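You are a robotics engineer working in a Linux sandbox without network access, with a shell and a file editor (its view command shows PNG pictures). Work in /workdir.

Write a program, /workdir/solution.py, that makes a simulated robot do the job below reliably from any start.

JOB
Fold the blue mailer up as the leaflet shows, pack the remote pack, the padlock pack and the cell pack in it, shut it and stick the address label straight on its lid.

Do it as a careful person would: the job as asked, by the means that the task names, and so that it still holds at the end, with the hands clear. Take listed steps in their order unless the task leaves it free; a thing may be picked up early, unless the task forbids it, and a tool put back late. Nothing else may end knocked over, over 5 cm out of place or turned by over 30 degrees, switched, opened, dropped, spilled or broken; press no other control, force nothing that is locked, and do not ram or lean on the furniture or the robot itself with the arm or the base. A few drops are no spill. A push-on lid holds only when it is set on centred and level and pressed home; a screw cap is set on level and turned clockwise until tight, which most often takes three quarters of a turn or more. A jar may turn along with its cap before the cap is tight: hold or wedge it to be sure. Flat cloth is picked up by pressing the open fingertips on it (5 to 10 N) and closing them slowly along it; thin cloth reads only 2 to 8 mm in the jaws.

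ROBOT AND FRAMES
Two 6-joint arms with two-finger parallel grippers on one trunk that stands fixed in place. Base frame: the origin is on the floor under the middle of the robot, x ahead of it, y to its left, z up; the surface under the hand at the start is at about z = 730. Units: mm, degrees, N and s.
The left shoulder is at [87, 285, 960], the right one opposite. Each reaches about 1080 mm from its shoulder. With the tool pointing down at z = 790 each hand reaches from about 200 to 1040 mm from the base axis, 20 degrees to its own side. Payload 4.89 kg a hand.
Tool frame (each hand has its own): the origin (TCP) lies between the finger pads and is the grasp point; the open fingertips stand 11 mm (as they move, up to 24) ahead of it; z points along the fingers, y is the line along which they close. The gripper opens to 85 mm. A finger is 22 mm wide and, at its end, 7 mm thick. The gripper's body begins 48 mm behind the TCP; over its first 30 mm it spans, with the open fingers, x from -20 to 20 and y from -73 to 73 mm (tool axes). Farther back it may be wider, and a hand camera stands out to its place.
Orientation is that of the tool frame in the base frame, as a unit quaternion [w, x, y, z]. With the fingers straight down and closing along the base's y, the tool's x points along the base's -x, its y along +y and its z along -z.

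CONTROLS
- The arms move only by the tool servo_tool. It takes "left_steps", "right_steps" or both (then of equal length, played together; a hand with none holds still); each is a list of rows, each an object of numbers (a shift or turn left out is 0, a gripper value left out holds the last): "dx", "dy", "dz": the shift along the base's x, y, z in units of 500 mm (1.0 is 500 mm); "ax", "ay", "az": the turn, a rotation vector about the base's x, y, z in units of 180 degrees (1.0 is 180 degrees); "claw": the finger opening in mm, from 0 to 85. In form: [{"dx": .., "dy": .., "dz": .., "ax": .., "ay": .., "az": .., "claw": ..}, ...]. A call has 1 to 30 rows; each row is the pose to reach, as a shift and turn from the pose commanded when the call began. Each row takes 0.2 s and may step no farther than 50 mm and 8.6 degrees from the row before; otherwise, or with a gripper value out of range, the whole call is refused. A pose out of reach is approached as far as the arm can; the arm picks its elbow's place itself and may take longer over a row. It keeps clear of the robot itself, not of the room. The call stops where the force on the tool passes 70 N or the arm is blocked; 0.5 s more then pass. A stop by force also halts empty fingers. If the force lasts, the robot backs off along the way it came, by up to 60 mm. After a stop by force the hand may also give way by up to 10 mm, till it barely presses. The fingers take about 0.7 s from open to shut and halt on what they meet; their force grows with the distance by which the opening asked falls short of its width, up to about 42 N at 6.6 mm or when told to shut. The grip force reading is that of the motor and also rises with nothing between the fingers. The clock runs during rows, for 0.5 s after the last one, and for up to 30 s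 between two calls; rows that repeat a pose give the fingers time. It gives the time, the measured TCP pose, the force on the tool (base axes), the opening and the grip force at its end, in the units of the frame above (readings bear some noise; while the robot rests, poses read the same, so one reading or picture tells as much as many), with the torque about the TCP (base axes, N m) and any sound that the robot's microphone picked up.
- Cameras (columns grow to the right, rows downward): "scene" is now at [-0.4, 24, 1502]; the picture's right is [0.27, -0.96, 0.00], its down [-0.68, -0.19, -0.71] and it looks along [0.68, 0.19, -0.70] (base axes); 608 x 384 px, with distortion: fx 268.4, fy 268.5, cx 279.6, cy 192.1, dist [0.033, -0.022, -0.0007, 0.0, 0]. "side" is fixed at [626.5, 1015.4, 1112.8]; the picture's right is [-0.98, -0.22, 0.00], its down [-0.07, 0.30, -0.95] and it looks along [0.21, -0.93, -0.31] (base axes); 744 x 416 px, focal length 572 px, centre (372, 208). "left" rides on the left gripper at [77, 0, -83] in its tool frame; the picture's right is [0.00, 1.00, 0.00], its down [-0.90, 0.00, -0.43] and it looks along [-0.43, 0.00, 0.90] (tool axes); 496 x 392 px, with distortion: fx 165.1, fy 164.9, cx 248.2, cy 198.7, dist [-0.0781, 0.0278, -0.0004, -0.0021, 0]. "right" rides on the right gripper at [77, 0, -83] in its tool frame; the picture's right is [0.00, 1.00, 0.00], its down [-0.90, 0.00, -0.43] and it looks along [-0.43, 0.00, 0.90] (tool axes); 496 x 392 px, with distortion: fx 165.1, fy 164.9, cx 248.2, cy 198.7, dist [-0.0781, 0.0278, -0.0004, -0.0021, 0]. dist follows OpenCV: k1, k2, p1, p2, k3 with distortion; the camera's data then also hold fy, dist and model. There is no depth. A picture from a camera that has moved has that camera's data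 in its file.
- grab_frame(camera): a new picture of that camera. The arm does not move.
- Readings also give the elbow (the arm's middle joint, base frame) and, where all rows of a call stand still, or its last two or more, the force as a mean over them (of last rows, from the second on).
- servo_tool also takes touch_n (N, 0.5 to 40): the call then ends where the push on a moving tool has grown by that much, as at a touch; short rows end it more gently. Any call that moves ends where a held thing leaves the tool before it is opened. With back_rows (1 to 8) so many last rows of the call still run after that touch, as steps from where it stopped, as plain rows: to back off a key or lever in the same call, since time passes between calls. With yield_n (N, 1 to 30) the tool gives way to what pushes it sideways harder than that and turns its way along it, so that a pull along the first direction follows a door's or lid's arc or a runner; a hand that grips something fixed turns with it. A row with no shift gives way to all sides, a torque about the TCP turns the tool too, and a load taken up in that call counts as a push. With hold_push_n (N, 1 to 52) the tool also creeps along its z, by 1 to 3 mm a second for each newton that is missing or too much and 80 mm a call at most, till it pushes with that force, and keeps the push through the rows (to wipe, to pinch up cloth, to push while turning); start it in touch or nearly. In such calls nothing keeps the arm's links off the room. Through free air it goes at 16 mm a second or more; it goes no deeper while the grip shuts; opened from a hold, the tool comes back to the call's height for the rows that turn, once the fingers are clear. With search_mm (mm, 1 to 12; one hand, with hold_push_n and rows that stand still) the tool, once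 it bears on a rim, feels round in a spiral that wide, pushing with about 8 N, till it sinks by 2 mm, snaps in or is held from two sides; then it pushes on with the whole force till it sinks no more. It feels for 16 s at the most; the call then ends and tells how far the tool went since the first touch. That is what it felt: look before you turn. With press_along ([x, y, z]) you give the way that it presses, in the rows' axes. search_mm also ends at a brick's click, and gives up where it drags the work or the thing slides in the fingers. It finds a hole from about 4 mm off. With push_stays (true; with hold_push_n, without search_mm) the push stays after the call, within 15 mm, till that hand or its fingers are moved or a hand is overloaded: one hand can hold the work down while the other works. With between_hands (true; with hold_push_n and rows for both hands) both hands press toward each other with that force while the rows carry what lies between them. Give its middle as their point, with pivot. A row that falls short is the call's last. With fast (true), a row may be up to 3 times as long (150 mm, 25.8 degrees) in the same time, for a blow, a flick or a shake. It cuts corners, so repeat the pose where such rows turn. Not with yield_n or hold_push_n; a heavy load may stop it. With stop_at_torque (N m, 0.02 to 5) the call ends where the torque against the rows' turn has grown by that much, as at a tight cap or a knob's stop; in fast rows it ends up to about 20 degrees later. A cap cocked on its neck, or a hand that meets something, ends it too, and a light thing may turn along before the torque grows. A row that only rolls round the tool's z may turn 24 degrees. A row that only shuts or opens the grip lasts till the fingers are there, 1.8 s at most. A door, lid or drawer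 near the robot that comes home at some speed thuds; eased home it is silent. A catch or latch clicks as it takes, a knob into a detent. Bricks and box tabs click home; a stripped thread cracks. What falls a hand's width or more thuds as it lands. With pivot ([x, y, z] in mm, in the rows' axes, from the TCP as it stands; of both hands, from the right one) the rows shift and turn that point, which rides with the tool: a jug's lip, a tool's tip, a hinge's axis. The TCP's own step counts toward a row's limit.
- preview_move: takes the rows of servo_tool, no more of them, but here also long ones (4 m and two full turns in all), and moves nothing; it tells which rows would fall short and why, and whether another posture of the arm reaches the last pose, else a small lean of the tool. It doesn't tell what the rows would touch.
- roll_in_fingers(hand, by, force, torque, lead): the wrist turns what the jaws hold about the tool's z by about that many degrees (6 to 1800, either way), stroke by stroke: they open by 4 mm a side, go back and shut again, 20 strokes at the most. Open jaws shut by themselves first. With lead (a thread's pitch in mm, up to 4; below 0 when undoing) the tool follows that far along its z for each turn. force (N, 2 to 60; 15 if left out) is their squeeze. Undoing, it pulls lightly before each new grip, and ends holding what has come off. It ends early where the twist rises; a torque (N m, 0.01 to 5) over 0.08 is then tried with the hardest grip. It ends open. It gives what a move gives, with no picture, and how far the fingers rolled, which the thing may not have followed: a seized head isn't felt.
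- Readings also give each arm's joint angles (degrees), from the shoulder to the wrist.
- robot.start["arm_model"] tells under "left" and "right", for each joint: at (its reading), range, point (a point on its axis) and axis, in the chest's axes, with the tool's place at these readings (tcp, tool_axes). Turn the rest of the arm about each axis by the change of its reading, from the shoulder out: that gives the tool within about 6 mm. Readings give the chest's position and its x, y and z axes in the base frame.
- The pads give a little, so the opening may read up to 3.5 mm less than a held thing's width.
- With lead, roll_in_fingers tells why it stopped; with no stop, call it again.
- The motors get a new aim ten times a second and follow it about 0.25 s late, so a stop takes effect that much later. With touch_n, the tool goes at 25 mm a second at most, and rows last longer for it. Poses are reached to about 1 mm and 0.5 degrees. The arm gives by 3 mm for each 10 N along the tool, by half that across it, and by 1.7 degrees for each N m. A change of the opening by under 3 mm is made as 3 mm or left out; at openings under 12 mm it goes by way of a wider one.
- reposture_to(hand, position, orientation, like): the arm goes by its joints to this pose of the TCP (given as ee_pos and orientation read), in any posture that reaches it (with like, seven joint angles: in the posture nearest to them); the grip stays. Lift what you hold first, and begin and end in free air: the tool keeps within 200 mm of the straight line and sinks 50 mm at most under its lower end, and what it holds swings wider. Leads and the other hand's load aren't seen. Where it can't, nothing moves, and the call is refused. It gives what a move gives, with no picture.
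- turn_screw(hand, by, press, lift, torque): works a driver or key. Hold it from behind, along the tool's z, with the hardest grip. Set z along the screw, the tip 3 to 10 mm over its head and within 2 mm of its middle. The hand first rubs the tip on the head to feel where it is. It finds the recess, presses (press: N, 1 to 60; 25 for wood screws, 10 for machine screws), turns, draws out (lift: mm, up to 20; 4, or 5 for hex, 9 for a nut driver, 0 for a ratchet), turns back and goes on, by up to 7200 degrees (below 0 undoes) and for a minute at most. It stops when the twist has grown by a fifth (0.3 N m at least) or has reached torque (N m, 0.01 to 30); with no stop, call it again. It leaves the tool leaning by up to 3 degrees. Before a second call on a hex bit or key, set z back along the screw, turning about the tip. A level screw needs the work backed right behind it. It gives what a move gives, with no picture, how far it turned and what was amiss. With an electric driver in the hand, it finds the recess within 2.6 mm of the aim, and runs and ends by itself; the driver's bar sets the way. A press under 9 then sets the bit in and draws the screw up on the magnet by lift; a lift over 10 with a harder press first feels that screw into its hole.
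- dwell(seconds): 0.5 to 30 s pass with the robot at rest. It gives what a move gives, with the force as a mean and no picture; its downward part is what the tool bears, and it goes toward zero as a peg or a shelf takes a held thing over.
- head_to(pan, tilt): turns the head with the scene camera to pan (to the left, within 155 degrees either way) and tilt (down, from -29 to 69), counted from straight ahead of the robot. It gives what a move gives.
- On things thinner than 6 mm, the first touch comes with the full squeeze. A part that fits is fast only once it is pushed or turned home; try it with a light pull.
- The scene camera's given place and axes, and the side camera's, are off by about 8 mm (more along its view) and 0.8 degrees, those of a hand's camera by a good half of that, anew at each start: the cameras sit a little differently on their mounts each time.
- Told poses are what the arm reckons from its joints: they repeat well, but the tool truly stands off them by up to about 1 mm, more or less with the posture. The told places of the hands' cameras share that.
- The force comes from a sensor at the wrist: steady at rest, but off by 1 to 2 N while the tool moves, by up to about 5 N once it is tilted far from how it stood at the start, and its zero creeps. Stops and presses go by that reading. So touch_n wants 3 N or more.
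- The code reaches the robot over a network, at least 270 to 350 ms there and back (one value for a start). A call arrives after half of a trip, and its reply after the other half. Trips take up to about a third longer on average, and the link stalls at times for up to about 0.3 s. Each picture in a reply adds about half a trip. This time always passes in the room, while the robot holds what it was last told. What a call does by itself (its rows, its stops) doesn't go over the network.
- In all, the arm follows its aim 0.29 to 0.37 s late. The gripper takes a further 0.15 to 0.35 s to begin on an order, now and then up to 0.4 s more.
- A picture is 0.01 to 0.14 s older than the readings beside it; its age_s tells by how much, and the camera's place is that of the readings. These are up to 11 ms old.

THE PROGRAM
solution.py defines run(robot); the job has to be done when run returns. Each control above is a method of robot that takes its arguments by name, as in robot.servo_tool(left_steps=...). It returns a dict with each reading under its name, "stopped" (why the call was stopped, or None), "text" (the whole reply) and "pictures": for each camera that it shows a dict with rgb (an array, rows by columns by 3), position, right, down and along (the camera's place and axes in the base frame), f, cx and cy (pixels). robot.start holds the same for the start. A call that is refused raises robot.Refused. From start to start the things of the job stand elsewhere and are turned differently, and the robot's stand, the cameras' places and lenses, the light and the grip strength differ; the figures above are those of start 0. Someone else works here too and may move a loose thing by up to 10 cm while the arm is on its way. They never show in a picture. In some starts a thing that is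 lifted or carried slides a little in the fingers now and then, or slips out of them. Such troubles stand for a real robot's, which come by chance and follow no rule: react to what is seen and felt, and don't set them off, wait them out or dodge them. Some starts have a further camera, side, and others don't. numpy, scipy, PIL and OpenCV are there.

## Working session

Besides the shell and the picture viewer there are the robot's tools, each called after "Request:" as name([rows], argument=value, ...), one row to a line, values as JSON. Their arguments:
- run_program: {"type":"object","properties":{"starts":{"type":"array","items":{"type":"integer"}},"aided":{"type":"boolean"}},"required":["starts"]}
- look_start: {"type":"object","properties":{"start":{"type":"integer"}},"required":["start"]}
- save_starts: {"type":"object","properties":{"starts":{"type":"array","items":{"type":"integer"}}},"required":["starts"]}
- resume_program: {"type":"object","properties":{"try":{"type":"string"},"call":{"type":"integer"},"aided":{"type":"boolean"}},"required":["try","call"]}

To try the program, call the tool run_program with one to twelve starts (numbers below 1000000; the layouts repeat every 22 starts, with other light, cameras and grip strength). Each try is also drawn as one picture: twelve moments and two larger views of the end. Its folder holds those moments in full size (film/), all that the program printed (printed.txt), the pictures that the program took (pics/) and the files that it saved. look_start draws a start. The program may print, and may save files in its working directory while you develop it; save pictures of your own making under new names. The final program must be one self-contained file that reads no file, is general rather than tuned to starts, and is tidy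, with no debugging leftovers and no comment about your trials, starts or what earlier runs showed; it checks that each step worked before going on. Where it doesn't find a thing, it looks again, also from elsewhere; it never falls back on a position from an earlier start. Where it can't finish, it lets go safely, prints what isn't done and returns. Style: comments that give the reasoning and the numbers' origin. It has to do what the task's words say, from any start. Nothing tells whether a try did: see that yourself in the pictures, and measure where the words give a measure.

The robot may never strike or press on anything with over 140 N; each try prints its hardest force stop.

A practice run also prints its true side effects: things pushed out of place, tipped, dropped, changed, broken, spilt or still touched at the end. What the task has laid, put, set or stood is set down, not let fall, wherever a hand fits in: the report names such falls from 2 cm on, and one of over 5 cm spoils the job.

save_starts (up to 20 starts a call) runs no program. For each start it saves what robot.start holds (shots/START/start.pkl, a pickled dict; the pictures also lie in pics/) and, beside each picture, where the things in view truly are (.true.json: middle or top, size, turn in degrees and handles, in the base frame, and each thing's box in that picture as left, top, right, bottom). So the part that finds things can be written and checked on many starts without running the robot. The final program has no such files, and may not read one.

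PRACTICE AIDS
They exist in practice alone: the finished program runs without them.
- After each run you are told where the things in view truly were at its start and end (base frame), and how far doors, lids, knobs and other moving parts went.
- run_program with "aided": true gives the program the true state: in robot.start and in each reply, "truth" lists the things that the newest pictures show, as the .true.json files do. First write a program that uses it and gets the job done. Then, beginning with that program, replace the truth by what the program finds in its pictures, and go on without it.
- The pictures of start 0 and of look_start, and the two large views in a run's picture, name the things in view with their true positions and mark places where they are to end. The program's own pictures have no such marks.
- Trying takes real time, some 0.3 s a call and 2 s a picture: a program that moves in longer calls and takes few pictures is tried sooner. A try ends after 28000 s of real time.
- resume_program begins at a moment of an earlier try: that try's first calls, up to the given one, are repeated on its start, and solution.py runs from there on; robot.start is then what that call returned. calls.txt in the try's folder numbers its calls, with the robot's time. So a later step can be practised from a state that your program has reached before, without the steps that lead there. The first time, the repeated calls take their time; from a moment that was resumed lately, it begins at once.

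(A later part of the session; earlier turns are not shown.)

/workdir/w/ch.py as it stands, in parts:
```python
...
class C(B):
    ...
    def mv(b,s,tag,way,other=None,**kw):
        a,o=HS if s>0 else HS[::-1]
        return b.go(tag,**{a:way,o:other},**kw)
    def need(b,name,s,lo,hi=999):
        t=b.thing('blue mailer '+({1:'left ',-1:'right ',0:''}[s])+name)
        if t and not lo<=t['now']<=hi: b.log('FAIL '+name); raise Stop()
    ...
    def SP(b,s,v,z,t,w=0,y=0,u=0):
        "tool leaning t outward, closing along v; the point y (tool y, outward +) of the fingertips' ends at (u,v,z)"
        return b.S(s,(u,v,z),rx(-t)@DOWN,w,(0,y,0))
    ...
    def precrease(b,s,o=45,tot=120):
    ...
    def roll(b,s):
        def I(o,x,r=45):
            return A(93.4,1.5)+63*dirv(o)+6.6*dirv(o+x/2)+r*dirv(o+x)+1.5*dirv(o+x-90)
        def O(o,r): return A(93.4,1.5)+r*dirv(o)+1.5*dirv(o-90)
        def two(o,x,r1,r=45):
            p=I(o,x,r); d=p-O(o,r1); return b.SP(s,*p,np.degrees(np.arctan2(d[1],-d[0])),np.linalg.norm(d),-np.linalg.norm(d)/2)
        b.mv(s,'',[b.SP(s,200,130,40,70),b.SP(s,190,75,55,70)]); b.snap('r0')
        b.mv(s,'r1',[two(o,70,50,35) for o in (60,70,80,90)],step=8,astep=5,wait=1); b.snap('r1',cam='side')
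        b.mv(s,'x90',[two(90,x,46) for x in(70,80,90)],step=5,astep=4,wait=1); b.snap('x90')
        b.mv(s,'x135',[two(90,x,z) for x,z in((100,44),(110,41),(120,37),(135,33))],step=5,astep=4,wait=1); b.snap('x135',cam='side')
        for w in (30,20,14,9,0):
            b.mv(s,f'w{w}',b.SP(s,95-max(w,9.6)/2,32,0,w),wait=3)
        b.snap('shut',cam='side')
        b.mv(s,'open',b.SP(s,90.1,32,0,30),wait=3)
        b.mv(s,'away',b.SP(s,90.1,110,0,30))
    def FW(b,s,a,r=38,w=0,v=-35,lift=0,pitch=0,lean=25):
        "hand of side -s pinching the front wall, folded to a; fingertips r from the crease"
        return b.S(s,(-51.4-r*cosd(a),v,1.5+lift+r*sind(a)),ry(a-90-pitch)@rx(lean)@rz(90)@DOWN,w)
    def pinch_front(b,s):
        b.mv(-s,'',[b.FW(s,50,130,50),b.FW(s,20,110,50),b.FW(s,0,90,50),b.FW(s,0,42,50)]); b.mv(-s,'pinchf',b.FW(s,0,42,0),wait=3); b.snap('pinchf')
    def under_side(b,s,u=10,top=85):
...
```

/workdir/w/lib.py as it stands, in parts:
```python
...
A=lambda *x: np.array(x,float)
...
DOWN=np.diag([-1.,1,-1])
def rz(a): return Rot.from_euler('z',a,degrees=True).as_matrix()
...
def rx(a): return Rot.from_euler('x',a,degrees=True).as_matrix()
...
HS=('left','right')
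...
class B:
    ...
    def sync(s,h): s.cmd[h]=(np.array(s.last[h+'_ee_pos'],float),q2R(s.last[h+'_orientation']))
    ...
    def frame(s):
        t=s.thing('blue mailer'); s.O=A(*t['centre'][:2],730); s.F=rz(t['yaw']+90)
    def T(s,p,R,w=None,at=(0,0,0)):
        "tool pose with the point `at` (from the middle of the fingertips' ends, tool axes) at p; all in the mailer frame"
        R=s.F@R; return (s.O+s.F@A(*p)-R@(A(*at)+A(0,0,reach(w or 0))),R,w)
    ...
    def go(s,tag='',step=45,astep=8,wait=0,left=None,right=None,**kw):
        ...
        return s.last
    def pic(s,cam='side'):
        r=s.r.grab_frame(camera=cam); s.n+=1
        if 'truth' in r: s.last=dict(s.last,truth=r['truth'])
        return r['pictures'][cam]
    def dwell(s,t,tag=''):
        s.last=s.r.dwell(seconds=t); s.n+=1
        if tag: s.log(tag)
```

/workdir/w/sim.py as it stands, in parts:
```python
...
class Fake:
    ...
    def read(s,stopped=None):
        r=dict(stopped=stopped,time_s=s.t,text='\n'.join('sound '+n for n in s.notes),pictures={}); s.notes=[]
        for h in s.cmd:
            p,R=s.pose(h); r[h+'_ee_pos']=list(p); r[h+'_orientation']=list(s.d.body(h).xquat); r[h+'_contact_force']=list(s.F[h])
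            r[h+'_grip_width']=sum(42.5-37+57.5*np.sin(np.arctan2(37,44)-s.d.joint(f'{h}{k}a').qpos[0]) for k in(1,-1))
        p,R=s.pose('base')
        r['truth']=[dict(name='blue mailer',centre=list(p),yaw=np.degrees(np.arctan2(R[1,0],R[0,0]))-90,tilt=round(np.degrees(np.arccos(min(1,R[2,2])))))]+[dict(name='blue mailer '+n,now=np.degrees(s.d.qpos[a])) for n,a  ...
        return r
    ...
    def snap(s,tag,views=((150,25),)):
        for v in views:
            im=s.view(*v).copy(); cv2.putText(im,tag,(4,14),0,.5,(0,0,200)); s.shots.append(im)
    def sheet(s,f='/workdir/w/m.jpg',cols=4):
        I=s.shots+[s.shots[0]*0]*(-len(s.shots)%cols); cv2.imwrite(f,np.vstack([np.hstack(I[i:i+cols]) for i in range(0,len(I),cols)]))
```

View /workdir/w/m.jpg

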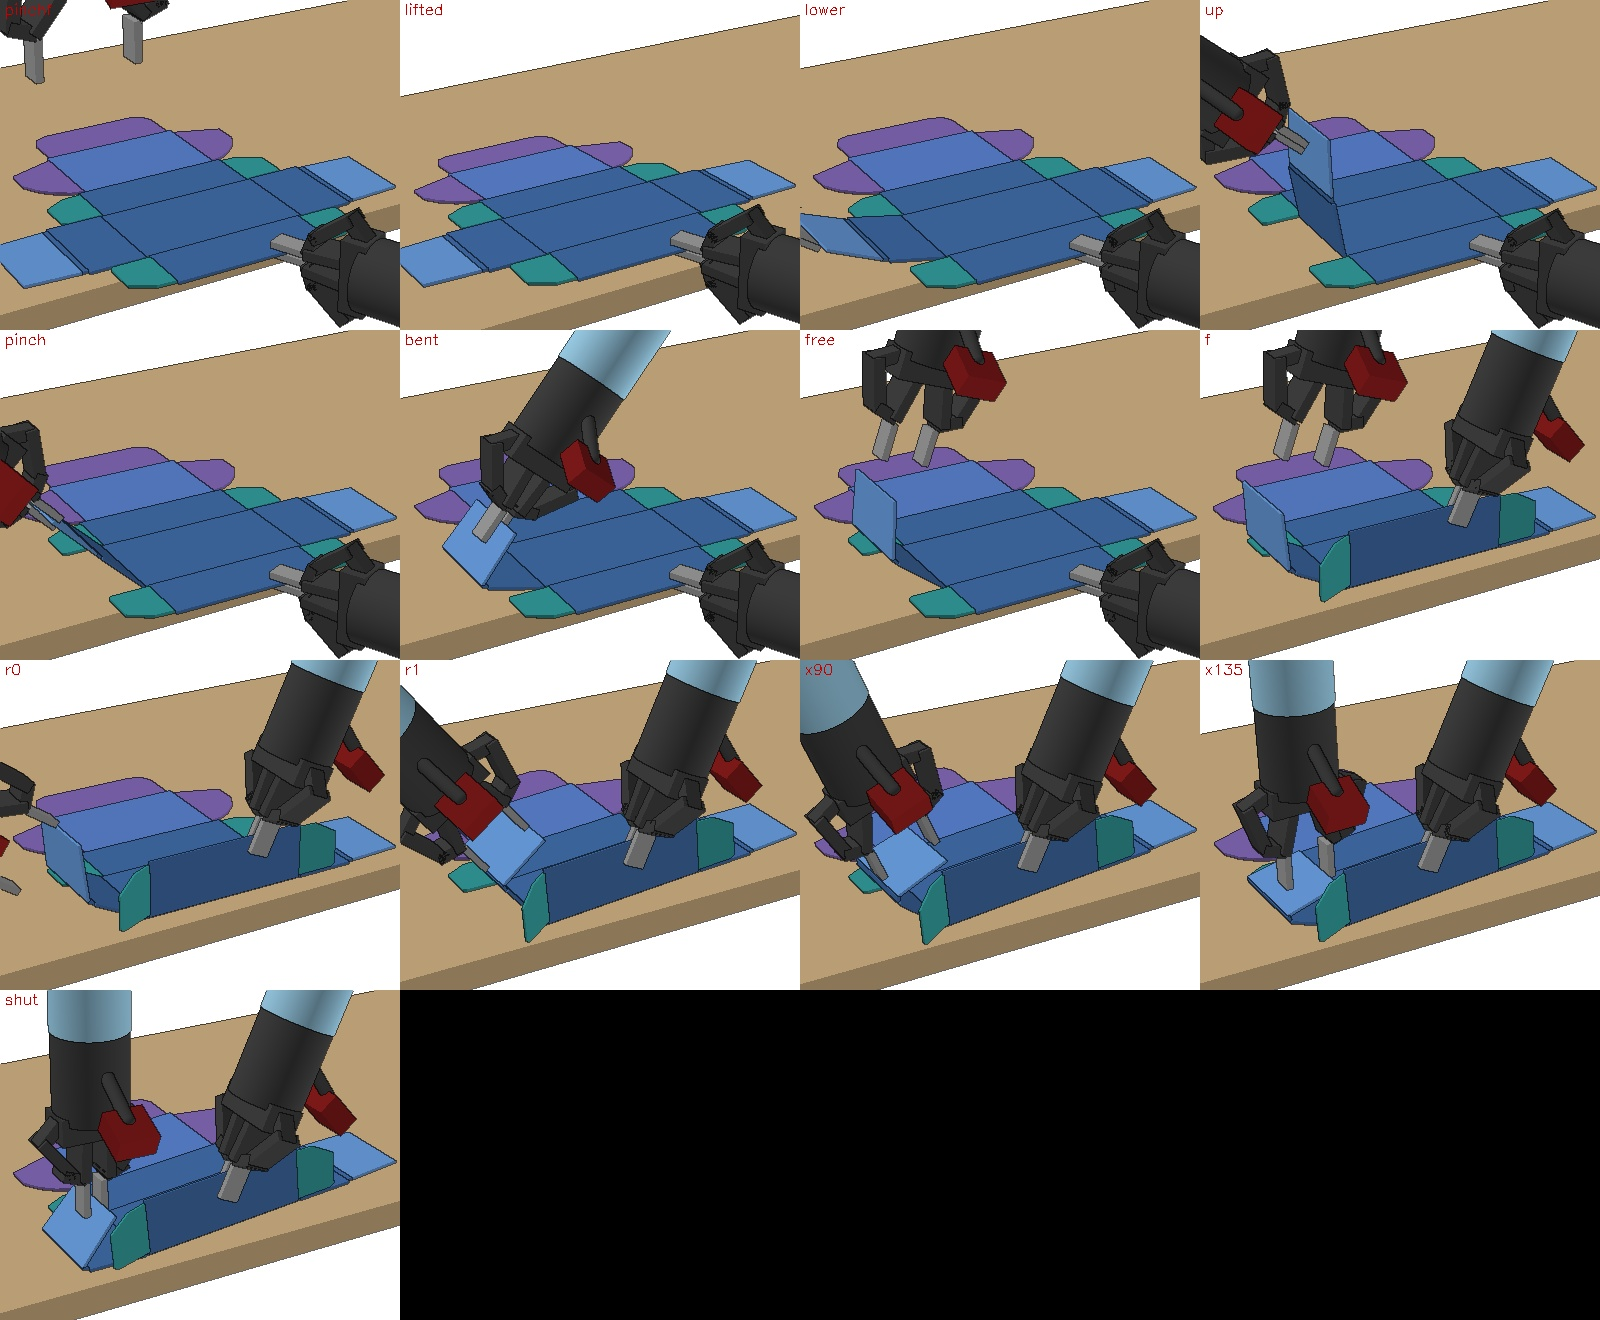

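```bash
cd /workdir/w; cat >> ch.py <<'E'
    def flat_ear(b,s,k,top=150,z0=-15):
        u=k*(51.4+26)
        def P(a,r=36):
            t=np.interp(a,[0,60,100,150],[55,50,35,5])
            return b.SP(s,*(A(89.8,1.5)+r*dirv(a)+1.5*dirv(a-90)),t,0,-7,u)
        b.mv(s,'',[b.SP(s,160,80,55,0,-7,u),b.SP(s,160,z0,55,0,-7,u),P(-20)])
        b.mv(s,'ear',[P(a) for a in range(-20,top+1,10)],step=10,wait=1); b.snap('ear')
        b.mv(s,'earoff',[P(a) for a in range(top,70,-15)]+[b.SP(s,140,80,45,0,-7,u)],step=20)
E
cat > t1.py <<'E'
from ch import *; from sim import *
r=Fake(); b=C(r); b.frame(); T=b.T
b.pinch_front(1); b.flat_ear(1,-1); b.under_side(1); b.precrease(1)
b.mv(-1,'front',[b.FW(1,a,42) for a in range(0,91,6)]); b.snap('f')
b.roll(1)
b.mv(-1,'rel',b.FW(1,90,42,60),wait=4)
r.sheet()
E
time python3 t1.py
```

```text
#2 pinchf L(-150,200,259)F(0,0,0)w85 R(-93,-35,1)F(0,0,0)w3 M(0,0,2)y0  frontwall~Rpad:3
#4 ear L(-77,51,4)F(0,2,5)w0 R(-93,-35,2)F(0,-1,0)w3 M(1,-26,2)y-0  frontwall~Rpad:9 Lpad~table:67 Lcpl~table:29 Lfrontear~Lpad:31 frontwall~Lpad:4
#5 earoff L(-77,145,74)F(0,0,0)w-0 R(-93,-35,1)F(0,0,0)w3 M(1,-25,2)y-0  frontwall~Rpad:3
#6 lifted L(10,249,6)F(0,0,0)w0 R(-93,-35,46)F(0,0,-1)w3 M(1,-26,43)y-0 t4 f=-4 frontwall~Rpad:7
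#7 under L(10,214,6)F(0,0,0)w0 R(-93,-35,46)F(0,0,0)w3 M(1,-26,43)y-0 t4 f=-4 frontwall~Rpad:6
#8 lower L(10,206,21)F(0,0,0)w0 R(-93,-35,1)F(0,0,0)w3 M(1,-26,2)y-0  frontwall~Rpad:5
#8 FAIL outer wall L(10,206,21)F(0,0,0)w0 R(-93,-35,1)F(0,0,0)w3 M(1,-26,2)y-0  Traceback (most recent call last):
  File "/workdir/w/t1.py", line 3, in <module>
    b.pinch_front(1); b.flat_ear(1,-1); b.under_side(1); b.precrease(1)
                                        ~~~~~~~~~~~~^^^
  File "/workdir/w/ch.py", line 91, in under_side
    b.need('outer wall',s,3)
    ~~~~~~^^^^^^^^^^^^^^^^^^
  File "/workdir/w/ch.py", line 14, in need
    if t and not lo<=t['now']<=hi: b.log('FAIL '+name); raise Stop()
                                                        ^^^^^^^^^^^^
ch.Stop

real	0m8.548s
user	0m7.964s
sys	0m0.110s
```

```bash
cd /workdir/w; python3 - <<'E'
s=open('ch.py').read()
s=s.replace("def flat_ear(b,s,k,top=150,z0=-15):","def flat_ear(b,s,k,top=150,lift=45):").replace("A(89.8,1.5)+r*dirv(a)","A(89.8,1.5+lift)+r*dirv(a)")
s=s.replace("b.SP(s,160,z0,55,0,-7,u),P(-20)])","b.SP(s,160,lift-15,55,0,-7,u),P(-20)],other=b.FW(s,0,42,lift=lift))").replace("[b.SP(s,140,80,45,0,-7,u)],step=20","[b.SP(s,140,80+lift,45,0,-7,u)],step=20")
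open('ch.py','w').write(s)
E
time python3 t1.py
```

```text
#2 pinchf L(-150,200,259)F(0,0,0)w85 R(-93,-35,1)F(0,0,0)w3 M(0,0,2)y0  frontwall~Rpad:3
#4 ear L(-77,66,66)F(0,1,1)w-0 R(-93,-35,46)F(0,-1,-2)w3 M(0,-1,42)y-1 t4 LfE=147 f=-4 frontwall~Rpad:8 Lfrontear~Lpad:2
#5 earoff L(-77,145,120)F(0,0,0)w-0 R(-93,-35,46)F(0,0,-1)w3 M(0,-2,43)y-1 t4 LfE=82 f=-4 frontwall~Rpad:7 Lfrontear~Lpad:2
#6 lifted L(10,249,7)F(0,0,0)w0 R(-93,-35,46)F(0,0,-1)w3 M(1,-2,43)y-1 t4 LfE=82 f=-4 frontwall~Rpad:6
#7 under L(10,214,7)F(0,0,0)w0 R(-93,-35,46)F(0,0,-1)w3 M(1,-2,43)y-1 t4 LfE=82 f=-4 frontwall~Rpad:5
#8 lower L(10,206,23)F(0,0,-1)w-0 R(-93,-35,2)F(0,0,1)w3 M(1,-2,2)y-1 LI=5 LO=11 LT=6 LfE=82 frontwall~Rpad:6 Linnerwall~Lpad:1
#9 up L(10,109,107)F(0,1,0)w-0 R(-93,-35,2)F(0,-1,0)w3 M(1,-4,2)y-2 LI=4 LO=79 LT=5 LfE=82 frontwall~Rpad:6 Linnerwall~Lpad:1
#10 back L(10,222,81)F(0,0,0)w-0 R(-93,-35,1)F(0,0,0)w3 M(1,-4,2)y-2 LO=37 LfE=82 frontwall~Rpad:6 Linnerwall~Lpad:1
#12 pinch L(0,167,75)F(0,0,0)w3 R(-93,-35,2)F(0,-1,1)w3 M(1,-4,2)y-2 LO=43 LfE=82 frontwall~Rpad:6 Linnerwall~Lpad:6
#13 bend0.25 L(0,162,75)F(-1,-1,1)w3 R(-93,-35,2)F(1,1,1)w3 M(2,-3,2)y-2 LI=20 LO=34 LT=12 LfE=82 frontwall~Rpad:6 Linnerwall~Lpad:11
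#14 bend0.5 L(0,154,70)F(-2,-1,1)w3 R(-93,-35,2)F(2,1,1)w3 M(2,-3,2)y-2 LI=50 LO=27 LT=11 LfE=82 frontwall~Rpad:6 Linnerwall~Lpad:11
#15 bend0.75 L(0,145,60)F(-2,-1,1)w3 R(-93,-35,2)F(2,1,1)w3 M(2,-3,2)y-2 LI=78 LO=20 LT=11 LfE=82 frontwall~Rpad:4 Linnerwall~Lpad:11
#16 bend1 L(0,136,45)F(-2,0,2)w3 R(-93,-35,2)F(2,1,1)w3 M(2,-3,2)y-2 LI=107 LO=13 LT=10 LfE=82 frontwall~Rpad:3 Linnerwall~Lpad:10
#17 ease L(0,132,80)F(-1,0,0)w3 R(-93,-35,2)F(1,0,0)w3 M(2,-2,2)y-1 LI=66 LO=40 LT=4 LfE=82 frontwall~Rpad:5 Linnerwall~Lpad:7
#18 open L(0,132,80)F(0,0,0)w40 R(-93,-35,1)F(0,0,0)w3 M(2,-3,2)y-1 LI=56 LO=38 LT=2 LfE=82 frontwall~Rpad:3
#19 free L(0,114,128)F(0,0,0)w40 R(-93,-35,1)F(0,0,0)w3 M(2,-3,2)y-1 LI=56 LO=38 LT=2 LfE=82 frontwall~Rpad:3
#20 front L(0,114,128)F(0,0,0)w40 R(-51,-35,44)F(0,0,2)w3 M(1,0,2)y0 LI=56 LO=37 LT=2 LfE=85 f=89 frontwall~Rpad:12
#22 r1 L(0,76,68)F(0,1,1)w49 R(-51,-35,44)F(0,-1,1)w3 M(1,-1,2)y-0 LI=70 LO=89 LT=5 LfE=89 f=89 frontwall~Rpad:10 Linnerwall~Lpad:1 Louterwall~Lpad:2
#23 x90 L(0,70,59)F(0,1,1)w56 R(-51,-35,44)F(0,-1,1)w3 M(1,-1,2)y-0 LI=85 LO=89 LT=8 LfE=89 f=89 frontwall~Rpad:10 Louterwall~Lpad:1 Linnerwall~Lpad:1
#24 x135 L(0,75,36)F(0,1,2)w41 R(-51,-35,44)F(0,-1,0)w3 M(1,-1,2)y-0 LI=122 LO=88 LT=12 LfE=89 f=89 frontwall~Rpad:10 Linnerwall~Lpad:2 Louterwall~Lpad:2
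#25 w30 L(0,80,33)F(0,0,2)w30 R(-51,-35,44)F(1,0,1)w3 M(1,-1,2)y-0 LI=135 LO=89 LT=12 LfE=89 f=89 frontwall~Rpad:10 Louterwall~Lpad:2 Linnerwall~Lpad:1
#26 w20 L(0,85,32)F(0,-2,1)w20 R(-51,-35,43)F(0,2,1)w3 M(0,0,2)y0 LI=145 LO=91 LT=13 LfE=90 f=89 frontwall~Rpad:9 Linnerwall~Lpad:3 Louterwall~Lpad:0
#27 w14 L(0,88,32)F(0,-2,0)w15 R(-51,-35,44)F(0,2,1)w3 M(0,0,2)y0 LI=136 LO=91 LT=32 LfE=90 f=89 frontwall~Rpad:10 Louterwall~Lpad:1 Linnerwall~Lpad:5
#28 w9 L(0,91,32)F(1,3,-1)w10 R(-51,-36,44)F(0,-3,2)w3 |sound click M(0,1,4)y-0 t1 LI=90 LO=90 LT=90 LfE=89 f=89 frontwall~Rpad:7 Louterwall~Lpad:5 Linnerwall~Lpad:5
#29 w0 L(0,91,31)F(1,3,-3)w9 R(-52,-35,44)F(-1,-2,3)w3 M(0,1,4)y0 t2 LI=90 LO=90 LT=90 LfE=89 f=88 frontwall~Rpad:7 Louterwall~Lpad:34 Linnerwall~Lpad:30
#30 open L(0,90,32)F(0,0,0)w30 R(-51,-35,44)F(0,0,1)w3 M(0,1,3)y0 t2 LI=90 LO=90 LT=90 LfE=89 b=2 f=88 frontwall~Rpad:9
#31 away L(0,90,110)F(0,0,0)w30 R(-51,-35,44)F(0,0,1)w3 M(0,1,3)y0 t2 LI=90 LO=90 LT=90 LfE=89 b=2 f=88 frontwall~Rpad:9
#32 rel L(0,90,110)F(0,0,0)w30 R(-51,-35,44)F(0,0,0)w60 M(28,2,2)y-0 LI=90 LO=90 LT=90 LfE=89 f=55 
real	0m28.006s
user	0m27.273s
sys	0m0.160s
```

```bash
cd /workdir; cat > solution.py <<'E'
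import sys; sys.path.insert(0,'/workdir/w')
from ch import *
def run(robot):
    b=C(robot); b.frame(); T=b.T
    try:
        b.go('clear',left=T((-80,230,200),DOWN,0),right=T((70,-40,120),rx(35)@rz(90)@DOWN,50))
        b.pinch_front(1); b.flat_ear(1,-1); b.under_side(1); b.precrease(1)
        b.mv(-1,'front',[b.FW(1,a,42) for a in range(0,91,6)]); b.snap('f')
        b.roll(1)
        b.mv(-1,'rel',b.FW(1,90,42,60),wait=4)
    except Stop: pass
E
```

```text
(no output)
```

Request:
resume_program(try="010_start2", call=4, aided=true)

```text
start 2: the program ran to its end; ended at 97 s after 39 calls; force stops 0; side effects: none; picture: runs/014_start2/film.png
truly, at the start (base frame, mm): blue mailer middle [773.0, 171.0, 731.0], turned -91.0 degrees; remote pack middle [723.0, -89.0, 739.0], turned -84.0 degrees; blue mailer inside top [777.0, 171.0, 733.0], turned -91.0 degrees; padlock pack middle [910.0, -1.0, 738.0], turned 45.0 degrees; cell pack middle [658.0, 10.0, 738.0], turned -90.0 degrees; address label middle [926.0, 446.0, 806.0], turned -72.0 degrees; blue mailer left front ear middle [694.0, 285.0, 731.0], turned to -0.0 degrees (shut 90.0, open 0.0); green lead middle [727.0, -170.0, 734.0]; blue mailer left inner wall middle [777.0, 365.0, 731.0], turned to -0.0 degrees (shut 90.0, open 0.0); blue mailer left wall top middle [776.0, 331.0, 731.0], turned to -0.0 degrees (shut 90.0, open 0.0); blue mailer left outer wall middle [776.0, 296.0, 731.0], turned to -0.0 degrees (shut 90.0, open 0.0); blue mailer right front ear middle [689.0, 60.0, 731.0], turned to -0.0 degrees (shut 90.0, open 0.0); blue mailer front wall middle [690.0, 173.0, 731.0], turned to 0.0 degrees (shut 90.0, open 0.0); black lead middle [726.0, -275.0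, 734.0]; blue mailer right inner wall middle [769.0, -23.0, 731.0], turned to -0.0 degrees (shut 90.0, open 0.0); blue mailer right wall top middle [770.0, 11.0, 731.0], turned to -0.0 degrees (shut 90.0, open 0.0)
truly, at the end (base frame, mm): blue mailer middle [707.0, 203.0, 732.0], turned -90.0 degrees; remote pack middle [723.0, -89.0, 739.0], turned -84.0 degrees; blue mailer inside top [711.0, 203.0, 733.0], turned -90.0 degrees; padlock pack middle [910.0, -1.0, 738.0], turned 45.0 degrees; cell pack middle [605.0, 14.0, 738.0], turned -88.0 degrees; address label middle [926.0, 446.0, 806.0], turned -72.0 degrees; blue mailer front wall middle [636.0, 204.0, 756.0], turned to 52.0 degrees (shut 90.0, open 0.0); blue mailer right front ear middle [636.0, 91.0, 755.0], turned to 0.5 degrees (shut 90.0, open 0.0); blue mailer left inner wall middle [708.0, 344.0, 791.0], turned to 89.8 degrees (shut 90.0, open 0.0); blue mailer left front ear middle [655.0, 300.0, 769.0], turned to 73.1 degrees (shut 90.0, open 0.0); blue mailer right outer wall middle [706.0, 78.0, 732.0], turned to 0.1 degrees (shut 90.0, open 0.0); blue mailer left wall top middle [708.0, 356.0, 762.0], turned to 1.4 degrees (shut 90.0, open 0.0); blue mailer left outer wall middle [708.0, 325.0, 746.0], turned to 27.2 degrees (shut 90.0, open 0.0); blue mailer right wall top middle [706.0, 43.0, 732.0], turned to -0.0 degrees (shut 90.0, open 0.0); blue mailer left back ear middle [789.0, 315.0, 732.0], turned to 0.0 degrees (shut 90.0, open 0.0); blue mailer back wall middle [790.0, 203.0, 731.0], turned to 0.0 degrees (shut 90.0, open 0.0)
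truly, parts that move: blue mailer left front ear turns from 90 (shut) to 0 (open) degrees: -0 at the start, -0 to 139.2 on the way, 73.1 at the end; blue mailer left inner wall turns from 90 (shut) to 0 (open) degrees: -0 at the start, -0 to 149.8 on the way, 89.8 at the end; blue mailer left wall top turns from 90 (shut) to 0 (open) degrees: -0 at the start, -0 to 14.5 on the way, 1.4 at the end; blue mailer left outer wall turns from 90 (shut) to 0 (open) degrees: -0 at the start, -0 to 78.6 on the way, 27.2 at the end; blue mailer right front ear turns from 90 (shut) to 0 (open) degrees: -0 at the start, -0 to 0.5 on the way, 0.5 at the end; blue mailer front wall turns from 90 (shut) to 0 (open) degrees: 0 at the start, -2.5 to 89.9 on the way, 52 at the end; blue mailer right inner wall turns from 90 (shut) to 0 (open) degrees: -0 at the start, -0 to -0 on the way, 0 at the end; blue mailer right wall top turns from 90 (shut) to 0 (open) degrees: -0 at the start, -0 to -0 on the way, -0 at the end
```

```bash
cd /workdir; w/lg
```

```text
/workdir/runs/014_start2
#1 clear L(-81,231,199)F(0,0,0)w0 R(68,-40,114)F(0,0,-1)w50 M(-4,1,2)y-1 
#3 pinchf L(-81,231,200)F(0,0,0)w0 R(-95,-35,1)F(0,-1,8)w3 M(-4,1,2)y-1 
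#5 ear L(-77,67,65)F(0,1,1)w0 R(-95,-35,40)F(0,-1,-5)w3 M(-5,1,35)y-1 t4 LfE=139 f=-2
#6 earoff L(-78,146,119)F(0,-2,0)w0 R(-95,-34,40)F(0,-1,-4)w3 M(-5,1,36)y-1 t4 LfE=73 f=-2
#7 lifted L(10,249,7)F(0,-2,0)w0 R(-95,-35,40)F(0,-1,-6)w3 M(-5,1,36)y-1 t4 LfE=73 f=-2
#9 under L(10,214,7)F(0,-2,0)w0 R(-95,-34,40)F(0,0,-5)w3 M(-5,1,36)y-1 t4 LfE=73 f=-2
#10 lower L(9,207,22)F(0,-2,-1)w0 R(-95,-35,1)F(0,-1,10)w3 M(-4,1,2)y-1 LI=7 LO=13 LT=8 LfE=73
#11 up L(10,110,107)F(0,-1,0)w0 R(-95,-35,1)F(0,-1,10)w3 M(-4,1,2)y-1 LI=6 LO=79 LT=7 LfE=73
#12 back L(10,223,81)F(0,-2,0)w0 R(-95,-35,1)F(0,-2,10)w3 M(-4,1,2)y-1 LO=37 LfE=73
#14 pinch L(0,167,74)F(1,-1,1)w3 R(-95,-35,1)F(-1,-1,10)w3 M(-4,1,2)y-1 LO=44 LfE=73
#15 bend0.25 L(0,163,75)F(-2,0,2)w3 R(-95,-35,1)F(-1,-1,10)w3 M(-4,1,2)y-1 LI=16 LO=37 LT=14 LfE=73
#16 bend0.5 L(0,155,71)F(-2,2,3)w3 R(-95,-35,1)F(0,-1,10)w3 M(-4,1,2)y-1 LI=43 LO=30 LT=14 LfE=73
#17 bend0.75 L(0,147,61)F(0,5,4)w3 R(-95,-35,1)F(0,-1,10)w3 M(-4,1,2)y-1 LI=74 LO=22 LT=14 LfE=73
#18 bend1 L(0,139,45)F(1,8,4)w3 R(-95,-35,1)F(0,-1,10)w3 M(-4,1,2)y-1 LI=105 LO=14 LT=12 LfE=73
#20 ease L(0,133,81)F(0,3,2)w3 R(-95,-35,1)F(-1,-2,11)w3 M(-4,0,2)y-1 LI=64 LO=43 LT=4 LfE=73
#21 open L(0,132,80)F(0,0,0)w40 R(-95,-35,1)F(-1,-2,11)w3 M(-4,0,2)y-1 LI=57 LO=38 LT=2 LfE=73
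#22 free L(0,114,128)F(-1,1,0)w40 R(-95,-35,1)F(-1,-2,11)w3 M(-4,0,2)y-1 LI=55 LO=36 LfE=73
#24 front L(0,114,128)F(0,0,0)w40 R(-53,-34,41)F(0,3,8)w3 M(0,2,1)y-1 LI=55 LO=18 LfE=76 f=89
#26 r1 L(0,77,68)F(-2,1,3)w50 R(-53,-36,41)F(0,-2,8)w3 M(-1,0,1)y-1 LI=129 LO=33 LT=8 LfE=91 f=90
#28 x90 L(0,70,60)F(0,1,4)w58 R(-53,-36,41)F(0,-2,7)w3 M(-1,0,1)y-1 LI=130 LO=33 LT=8 LfE=93 f=90
#29 x135 L(0,75,35)F(-1,0,1)w41 R(-53,-36,41)F(0,-3,7)w3 M(-1,0,1)y-1 LI=146 LO=21 LT=7 LfE=87 f=90
#31 w30 L(0,80,32)F(0,0,1)w30 R(-53,-36,41)F(0,-2,7)w3 M(-1,0,1)y-1 LI=149 LO=26 LT=7 LfE=90 f=90
#32 w20 L(0,86,32)F(-1,0,0)w20 R(-53,-36,41)F(0,-2,7)w3 M(-1,0,1)y-1 LI=149 LO=24 LT=7 LfE=88 f=90
#33 w14 L(0,88,32)F(0,0,1)w14 R(-53,-36,41)F(0,-2,7)w3 M(-1,0,1)y-1 LI=149 LO=26 LT=7 LfE=90 f=90
#34 w9 L(0,90,32)F(-1,0,0)w8 R(-53,-36,41)F(0,-2,8)w3 M(-1,0,1)y-1 LI=150 LO=26 LT=6 LfE=90 f=90
#35 w0 L(0,90,31)F(0,0,0)w3 R(-53,-36,41)F(-1,-2,8)w3 M(-1,0,1)y-1 LI=150 LO=27 LT=6 LfE=90 f=90
#37 open L(0,90,31)F(0,-1,0)w30 R(-53,-35,41)F(0,-2,7)w3 M(-1,0,1)y-1 LI=149 LO=18 LT=6 LfE=85 f=90
#38 away L(0,90,109)F(0,0,0)w30 R(-53,-36,41)F(0,-2,7)w3 M(-1,0,1)y-1 LI=90 LO=27 LfE=82 f=90
#39 rel L(0,90,109)F(0,0,-1)w30 R(-53,-35,37)F(0,1,0)w60 M(19,3,2)y0 LI=90 LO=27 LfE=73 f=52
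```

```bash
cd /workdir/w; python3 - <<'E'
s=open('ch.py').read()
old=s[s.index("        b.mv(s,'',[b.SP(s,200,130,40,70)"):s.index("        b.mv(s,'x135'")]
new='''        def one(o,t,back=0,r=45,w=85): return b.SP(s,*(O(o,r)+back*dirv(90-t)),t,w,w/2)
        b.mv(s,'',[b.SP(s,190,160,30,85),one(22,60,90),one(22,60)],step=30); b.snap('r0')
        b.mv(s,'r1',[one(o,np.interp(o,[30,90],[60,52])) for o in range(30,91,10)],step=8,astep=5,wait=1); b.snap('r1',cam='side')
        b.need('outer wall',s,80)
        b.mv(s,'x90',[two(90,x,45) for x in(50,60,70,80,90)],step=5,astep=4,wait=1); b.snap('x90')
'''
s=s.replace(old,new).replace("top=150,lift=45","top=170,lift=45").replace("[0,60,100,150],[55,50,35,5]","[0,60,100,170],[55,50,35,0]")
s=s.replace("for w in (30,20,14,9,0):","for w in (30,24,18,14,10,0):")
open('ch.py','w').write(s)
s=open('lib.py').read()
s=s.replace("    def pic(s,","    def resync(s):\n        s.dwell(.5)\n        for h in HS: s.sync(h)\n    def pic(s,")
open('lib.py','w').write(s)
E
time python3 t1.py | cut -c1-220 | tail -16; cd ..; sed -i "s/^        b.pinch_front/        b.resync(); b.frame()\n        b.pinch_front/" solution.py; cat solution.py
```

```text
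#17 ease L(0,132,80)F(-1,0,0)w3 R(-93,-35,2)F(1,0,0)w3 M(2,-2,2)y-1 LI=65 LO=41 LT=4 LfE=94 frontwall~Rpad:6 Linnerwall~Lpad:7
#18 open L(0,132,80)F(0,0,0)w40 R(-93,-35,1)F(0,0,0)w3 M(2,-2,2)y-1 LI=56 LO=38 LT=2 LfE=94 frontwall~Rpad:3
#19 free L(0,114,128)F(0,0,0)w40 R(-93,-35,2)F(0,0,0)w3 M(2,-2,2)y-1 LI=56 LO=38 LT=2 LfE=94 frontwall~Rpad:3
#20 front L(0,114,128)F(0,0,0)w40 R(-51,-35,44)F(1,0,2)w3 M(0,0,2)y0 LI=56 LO=38 LT=2 LfE=94 f=89 frontwall~Rpad:12
#22 r1 L(0,69,80)F(0,2,0)w85 R(-51,-35,44)F(1,-2,1)w3 M(1,-1,2)y-0 LI=56 LO=88 LT=2 LfE=94 f=89 frontwall~Rpad:10 Louterwall~Lpad:2
#23 x90 L(0,70,59)F(0,1,1)w57 R(-51,-35,44)F(1,0,1)w3 M(1,-1,2)y-0 LI=86 LO=88 LT=8 LfE=94 f=89 frontwall~Rpad:11 Louterwall~Lpad:9 Linnerwall~Lpad:2
#24 x135 L(0,75,36)F(0,0,2)w41 R(-51,-35,43)F(1,0,0)w3 M(1,-1,2)y-0 LI=123 LO=87 LT=12 LfE=94 f=89 frontwall~Rpad:10 Linnerwall~Lpad:2 Louterwall~Lpad:1
#25 w30 L(0,80,33)F(0,0,2)w30 R(-51,-35,43)F(1,0,0)w3 M(1,-1,2)y-0 LI=135 LO=89 LT=12 LfE=92 f=89 frontwall~Rpad:10 Louterwall~Lpad:2 Linnerwall~Lpad:2
#26 w24 L(0,83,32)F(0,-2,1)w24 R(-51,-35,43)F(1,2,1)w3 M(0,-1,2)y0 LI=141 LO=90 LT=13 LfE=89 f=89 frontwall~Rpad:10 Linnerwall~Lpad:3
#27 w18 L(0,85,32)F(0,-3,1)w18 R(-51,-34,43)F(0,3,1)w3 M(0,0,2)y0 LI=143 LO=91 LT=18 LfE=90 f=89 frontwall~Rpad:10 Linnerwall~Lpad:4
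#28 w14 L(0,87,32)F(0,-3,0)w15 R(-51,-34,44)F(0,3,1)w3 M(0,0,2)y0 t1 LI=136 LO=91 LT=32 LfE=90 f=89 frontwall~Rpad:11 Louterwall~Lpad:1 Linnerwall~Lpad:5
#29 w10 L(0,90,32)F(0,-3,0)w11 R(-51,-35,44)F(0,3,1)w3 M(0,0,2)y0 t1 LI=128 LO=91 LT=47 LfE=90 f=89 frontwall~Rpad:8 Louterwall~Lpad:1 Linnerwall~Lpad:6
#30 w0 L(0,90,32)F(0,1,0)w9 R(-51,-35,44)F(-1,-1,1)w3 |sound click M(0,0,2)y0 t1 LI=90 LO=90 LT=90 LfE=89 f=89 frontwall~Rpad:9 Louterwall~Lpad:37 Linnerwall~Lpad:29
#31 open L(0,90,32)F(0,0,0)w30 R(-51,-35,44)F(0,0,1)w3 M(0,0,2)y0 t1 LI=90 LO=90 LT=90 LfE=90 f=89 frontwall~Rpad:8
#32 away L(0,90,110)F(0,0,0)w30 R(-51,-35,44)F(0,0,1)w3 M(0,0,2)y0 t1 LI=90 LO=90 LT=90 LfE=90 f=89 frontwall~Rpad:9
#33 rel L(0,90,110)F(0,0,0)w30 R(-51,-35,44)F(0,0,0)w60 M(30,2,2)y-0 LI=90 LO=90 LT=90 LfE=90 f=55 
import sys; sys.path.insert(0,'/workdir/w')
from ch import *
def run(robot):
    b=C(robot); b.frame(); T=b.T
    try:
        b.go('clear',left=T((-80,230,200),DOWN,0),right=T((70,-40,120),rx(35)@rz(90)@DOWN,50))
        b.resync(); b.frame()
        b.pinch_front(1); b.flat_ear(1,-1); b.under_side(1); b.precrease(1)
        b.mv(-1,'front',[b.FW(1,a,42) for a in range(0,91,6)]); b.snap('f')
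        b.roll(1)
        b.mv(-1,'rel',b.FW(1,90,42,60),wait=4)
    except Stop: pass
real	0m26.888s
user	0m26.593s
sys	0m0.204s
```

Request:
resume_program(try="010_start2", call=4, aided=true)

```text
start 2: the program ran to its end; ended at 102 s after 41 calls; force stops 0; side effects: none; picture: runs/015_start2/film.png
truly, at the start (base frame, mm): blue mailer middle [773.0, 171.0, 731.0], turned -91.0 degrees; remote pack middle [723.0, -89.0, 739.0], turned -84.0 degrees; blue mailer inside top [777.0, 171.0, 733.0], turned -91.0 degrees; padlock pack middle [910.0, -1.0, 738.0], turned 45.0 degrees; cell pack middle [658.0, 10.0, 738.0], turned -90.0 degrees; address label middle [926.0, 446.0, 806.0], turned -72.0 degrees; blue mailer left front ear middle [694.0, 285.0, 731.0], turned to -0.0 degrees (shut 90.0, open 0.0); green lead middle [727.0, -170.0, 734.0]; blue mailer left inner wall middle [777.0, 365.0, 731.0], turned to -0.0 degrees (shut 90.0, open 0.0); blue mailer left wall top middle [776.0, 331.0, 731.0], turned to -0.0 degrees (shut 90.0, open 0.0); blue mailer left outer wall middle [776.0, 296.0, 731.0], turned to -0.0 degrees (shut 90.0, open 0.0); blue mailer right front ear middle [689.0, 60.0, 731.0], turned to -0.0 degrees (shut 90.0, open 0.0); blue mailer front wall middle [690.0, 173.0, 731.0], turned to 0.0 degrees (shut 90.0, open 0.0); black lead middle [726.0, -275.0, 734.0]; blue mailer right inner wall middle [769.0, -23.0, 731.0], turned to -0.0 degrees (shut 90.0, open 0.0); blue mailer right wall top middle [770.0, 11.0, 731.0], turned to -0.0 degrees (shut 90.0, open 0.0)
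truly, at the end (base frame, mm): blue mailer middle [708.0, 202.0, 732.0], turned -91.0 degrees; remote pack middle [723.0, -89.0, 739.0], turned -84.0 degrees; blue mailer inside top [712.0, 202.0, 733.0], turned -91.0 degrees; padlock pack middle [910.0, -1.0, 738.0], turned 45.0 degrees; cell pack middle [602.0, 14.0, 738.0], turned -89.0 degrees; address label middle [926.0, 446.0, 806.0], turned -72.0 degrees; blue mailer front wall middle [637.0, 203.0, 756.0], turned to 51.5 degrees (shut 90.0, open 0.0); blue mailer left inner wall middle [710.0, 307.0, 799.0], turned to 79.1 degrees (shut 90.0, open 0.0); blue mailer right front ear middle [637.0, 91.0, 755.0], turned to 0.4 degrees (shut 90.0, open 0.0); blue mailer left wall top middle [710.0, 335.0, 785.0], turned to 26.9 degrees (shut 90.0, open 0.0); blue mailer left front ear middle [657.0, 294.0, 769.0], turned to 87.9 degrees (shut 90.0, open 0.0); blue mailer left outer wall middle [710.0, 315.0, 756.0], turned to 51.7 degrees (shut 90.0, open 0.0); blue mailer right outer wall middle [706.0, 77.0, 732.0], turned to 0.3 degrees (shut 90.0, open 0.0); blue mailer right wall top middle [706.0, 42.0, 732.0], turned to -0.0 degrees (shut 90.0, open 0.0); blue mailer left back ear middle [791.0, 314.0, 732.0], turned to 0.1 degrees (shut 90.0, open 0.0); blue mailer back wall middle [791.0, 201.0, 731.0], turned to 0.1 degrees (shut 90.0, open 0.0)
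truly, parts that move: blue mailer left front ear turns from 90 (shut) to 0 (open) degrees: -0 at the start, -0 to 166.5 on the way, 87.9 at the end; blue mailer left inner wall turns from 90 (shut) to 0 (open) degrees: -0 at the start, -0 to 139.3 on the way, 79.1 at the end; blue mailer left wall top turns from 90 (shut) to 0 (open) degrees: -0 at the start, -0 to 56.5 on the way, 26.9 at the end; blue mailer left outer wall turns from 90 (shut) to 0 (open) degrees: -0 at the start, -0 to 90.5 on the way, 51.7 at the end; blue mailer right front ear turns from 90 (shut) to 0 (open) degrees: -0 at the start, -0 to 0.4 on the way, 0.4 at the end; blue mailer front wall turns from 90 (shut) to 0 (open) degrees: 0 at the start, -2.4 to 89.1 on the way, 51.5 at the end; blue mailer right inner wall turns from 90 (shut) to 0 (open) degrees: -0 at the start, -0 to -0 on the way, 0 at the end; blue mailer right wall top turns from 90 (shut) to 0 (open) degrees: -0 at the start, -0 to -0 on the way, -0 at the end
```

```bash
cd /workdir; w/lg
```

```text
/workdir/runs/015_start2
#1 clear L(-80,230,200)F(0,0,-1)w0 R(68,-40,114)F(0,0,-1)w50 M(-6,1,2)y-1 
#4 pinchf L(-74,229,200)F(0,0,0)w0 R(-93,-34,2)F(0,0,-4)w3 M(0,1,2)y-1 
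#6 ear L(-77,62,54)F(0,1,1)w0 R(-93,-35,47)F(0,0,-6)w3 M(0,0,43)y-1 t3 LfE=166 f=-2
#7 earoff L(-78,145,119)F(0,-2,0)w0 R(-93,-34,47)F(0,0,-5)w3 M(0,0,43)y-1 t3 LfE=88 f=-2
#8 lifted L(10,249,7)F(0,-3,0)w0 R(-93,-35,47)F(0,1,-5)w3 M(0,0,43)y-1 t3 LfE=88 f=-2
#10 under L(10,214,6)F(1,-2,0)w0 R(-93,-34,47)F(0,0,-5)w3 M(0,1,43)y-1 t3 LfE=88 f=-2
#11 lower L(10,206,23)F(0,-2,-2)w0 R(-93,-35,2)F(0,-1,-2)w3 M(0,-1,2)y-1 LI=6 LO=13 LT=7 LfE=88
#12 up L(10,110,107)F(0,-1,0)w0 R(-93,-35,2)F(0,0,-4)w3 M(0,-1,2)y-1 LI=6 LO=78 LT=7 LfE=88
#13 back L(10,223,81)F(1,-2,0)w0 R(-93,-35,2)F(0,0,-4)w3 M(0,0,2)y-1 LO=37 LfE=88
#15 pinch L(1,167,74)F(0,-2,0)w3 R(-93,-35,2)F(0,0,-4)w3 M(0,0,2)y-1 LO=44 LfE=88
#16 bend0.25 L(0,162,75)F(0,-1,1)w3 R(-93,-35,2)F(1,0,-4)w3 M(0,0,2)y-1 LI=16 LO=37 LT=14 LfE=88
#17 bend0.5 L(1,155,70)F(-1,1,2)w3 R(-93,-35,2)F(1,0,-4)w3 M(0,0,2)y-1 LI=45 LO=29 LT=14 LfE=88
#18 bend0.75 L(0,146,60)F(0,3,3)w3 R(-94,-35,2)F(0,-2,-4)w3 M(0,-1,2)y-1 LI=75 LO=21 LT=13 LfE=88
#19 bend1 L(0,138,45)F(1,4,3)w3 R(-94,-36,2)F(-1,-3,-4)w3 M(0,-1,2)y-1 LI=105 LO=14 LT=12 LfE=88
#21 ease L(1,132,80)F(0,2,1)w3 R(-93,-35,2)F(0,-2,-5)w3 M(0,-1,2)y-1 LI=64 LO=42 LT=3 LfE=88
#22 open L(1,131,80)F(0,1,0)w40 R(-93,-35,2)F(0,0,-5)w3 M(0,0,2)y-1 LI=57 LO=38 LT=2 LfE=88
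#23 free L(0,115,128)F(0,0,0)w40 R(-93,-35,2)F(0,0,-5)w3 M(0,0,2)y-1 LI=55 LO=36 LfE=88
#25 front L(0,115,128)F(0,0,0)w40 R(-51,-34,44)F(0,0,1)w3 M(1,1,2)y-1 LI=55 LO=35 LfE=88 f=89
#27 r1 L(0,69,79)F(1,0,-1)w85 R(-51,-35,44)F(0,-2,2)w3 M(1,1,2)y-1 LI=55 LO=89 LfE=89 f=89
#29 x90 L(1,69,58)F(0,0,1)w56 R(-51,-35,44)F(0,-1,1)w3 M(1,0,2)y-1 LI=86 LO=90 LT=6 LfE=90 f=89
#30 x135 L(1,75,35)F(1,2,3)w39 R(-51,-36,44)F(0,-2,0)w3 M(1,0,1)y-1 LI=124 LO=90 LT=10 LfE=90 f=89
#32 w30 L(0,80,32)F(0,1,2)w30 R(-51,-35,44)F(0,-1,0)w3 STOP:row 4 (left hand): the held thing left the tool; the commanded pose is now the  M(1,0,2)y-1 LI=136 LO=90 LT=9 LfE=90 f=89
#33 w24 L(-1,84,32)F(1,2,1)w23 R(-51,-36,44)F(-1,-2,0)w3 M(1,0,2)y-1 LI=139 LO=90 LT=15 LfE=90 f=89
#34 w18 L(0,86,32)F(-1,-1,0)w20 R(-51,-35,44)F(1,1,0)w3 M(1,1,2)y-1 LI=135 LO=90 LT=24 LfE=90 f=89
#35 w14 L(-1,88,32)F(-1,-1,0)w16 R(-51,-35,44)F(0,2,0)w3 M(1,1,2)y-1 LI=131 LO=90 LT=35 LfE=90 f=89
#36 w10 L(-1,90,31)F(-1,-2,0)w12 R(-51,-35,44)F(0,2,0)w3 M(1,1,2)y-1 LI=127 LO=90 LT=46 LfE=90 f=89
#37 w0 L(0,91,31)F(-1,0,0)w9 R(-51,-35,44)F(0,-1,0)w3 M(1,0,2)y-1 LI=123 LO=90 LT=56 LfE=90 f=89
#39 open L(0,90,32)F(0,-1,1)w30 R(-51,-35,44)F(0,0,0)w3 M(1,1,2)y-1 LI=118 LO=89 LT=41 LfE=89 f=89
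#40 away L(0,91,110)F(0,0,-1)w30 R(-51,-35,44)F(1,0,0)w3 M(1,0,2)y-1 LI=79 LO=52 LT=27 LfE=88 f=89
#41 rel L(0,91,110)F(0,0,0)w30 R(-51,-35,43)F(0,-1,0)w60 M(26,1,2)y-1 LI=79 LO=52 LT=27 LfE=88 f=52
```

```bash
cd /workdir; cat > solution.py <<'E'
import sys; sys.path.insert(0,'/workdir/w')
from ch import *
def run(robot):
    b=C(robot); b.frame(); T=b.T; s=1
    b.claw['left']=0; b.claw['right']=0
    try:
        for z in (30,28,26,24,22):
            b.mv(s,f'z{z}',b.SP(s,90.1,z,0,0),wait=2)
        print(b.last['text'])
        b.pic('side'); b.pic('left')
        b.mv(s,'open',b.SP(s,90.1,28,0,30),wait=3)
        b.mv(s,'away',b.SP(s,90.1,110,0,30))
        b.mv(-1,'rel',b.FW(1,90,42,60),wait=4)
        b.pic('side'); b.pic('left')
    except Stop: pass
E
```

```text
(no output)
```

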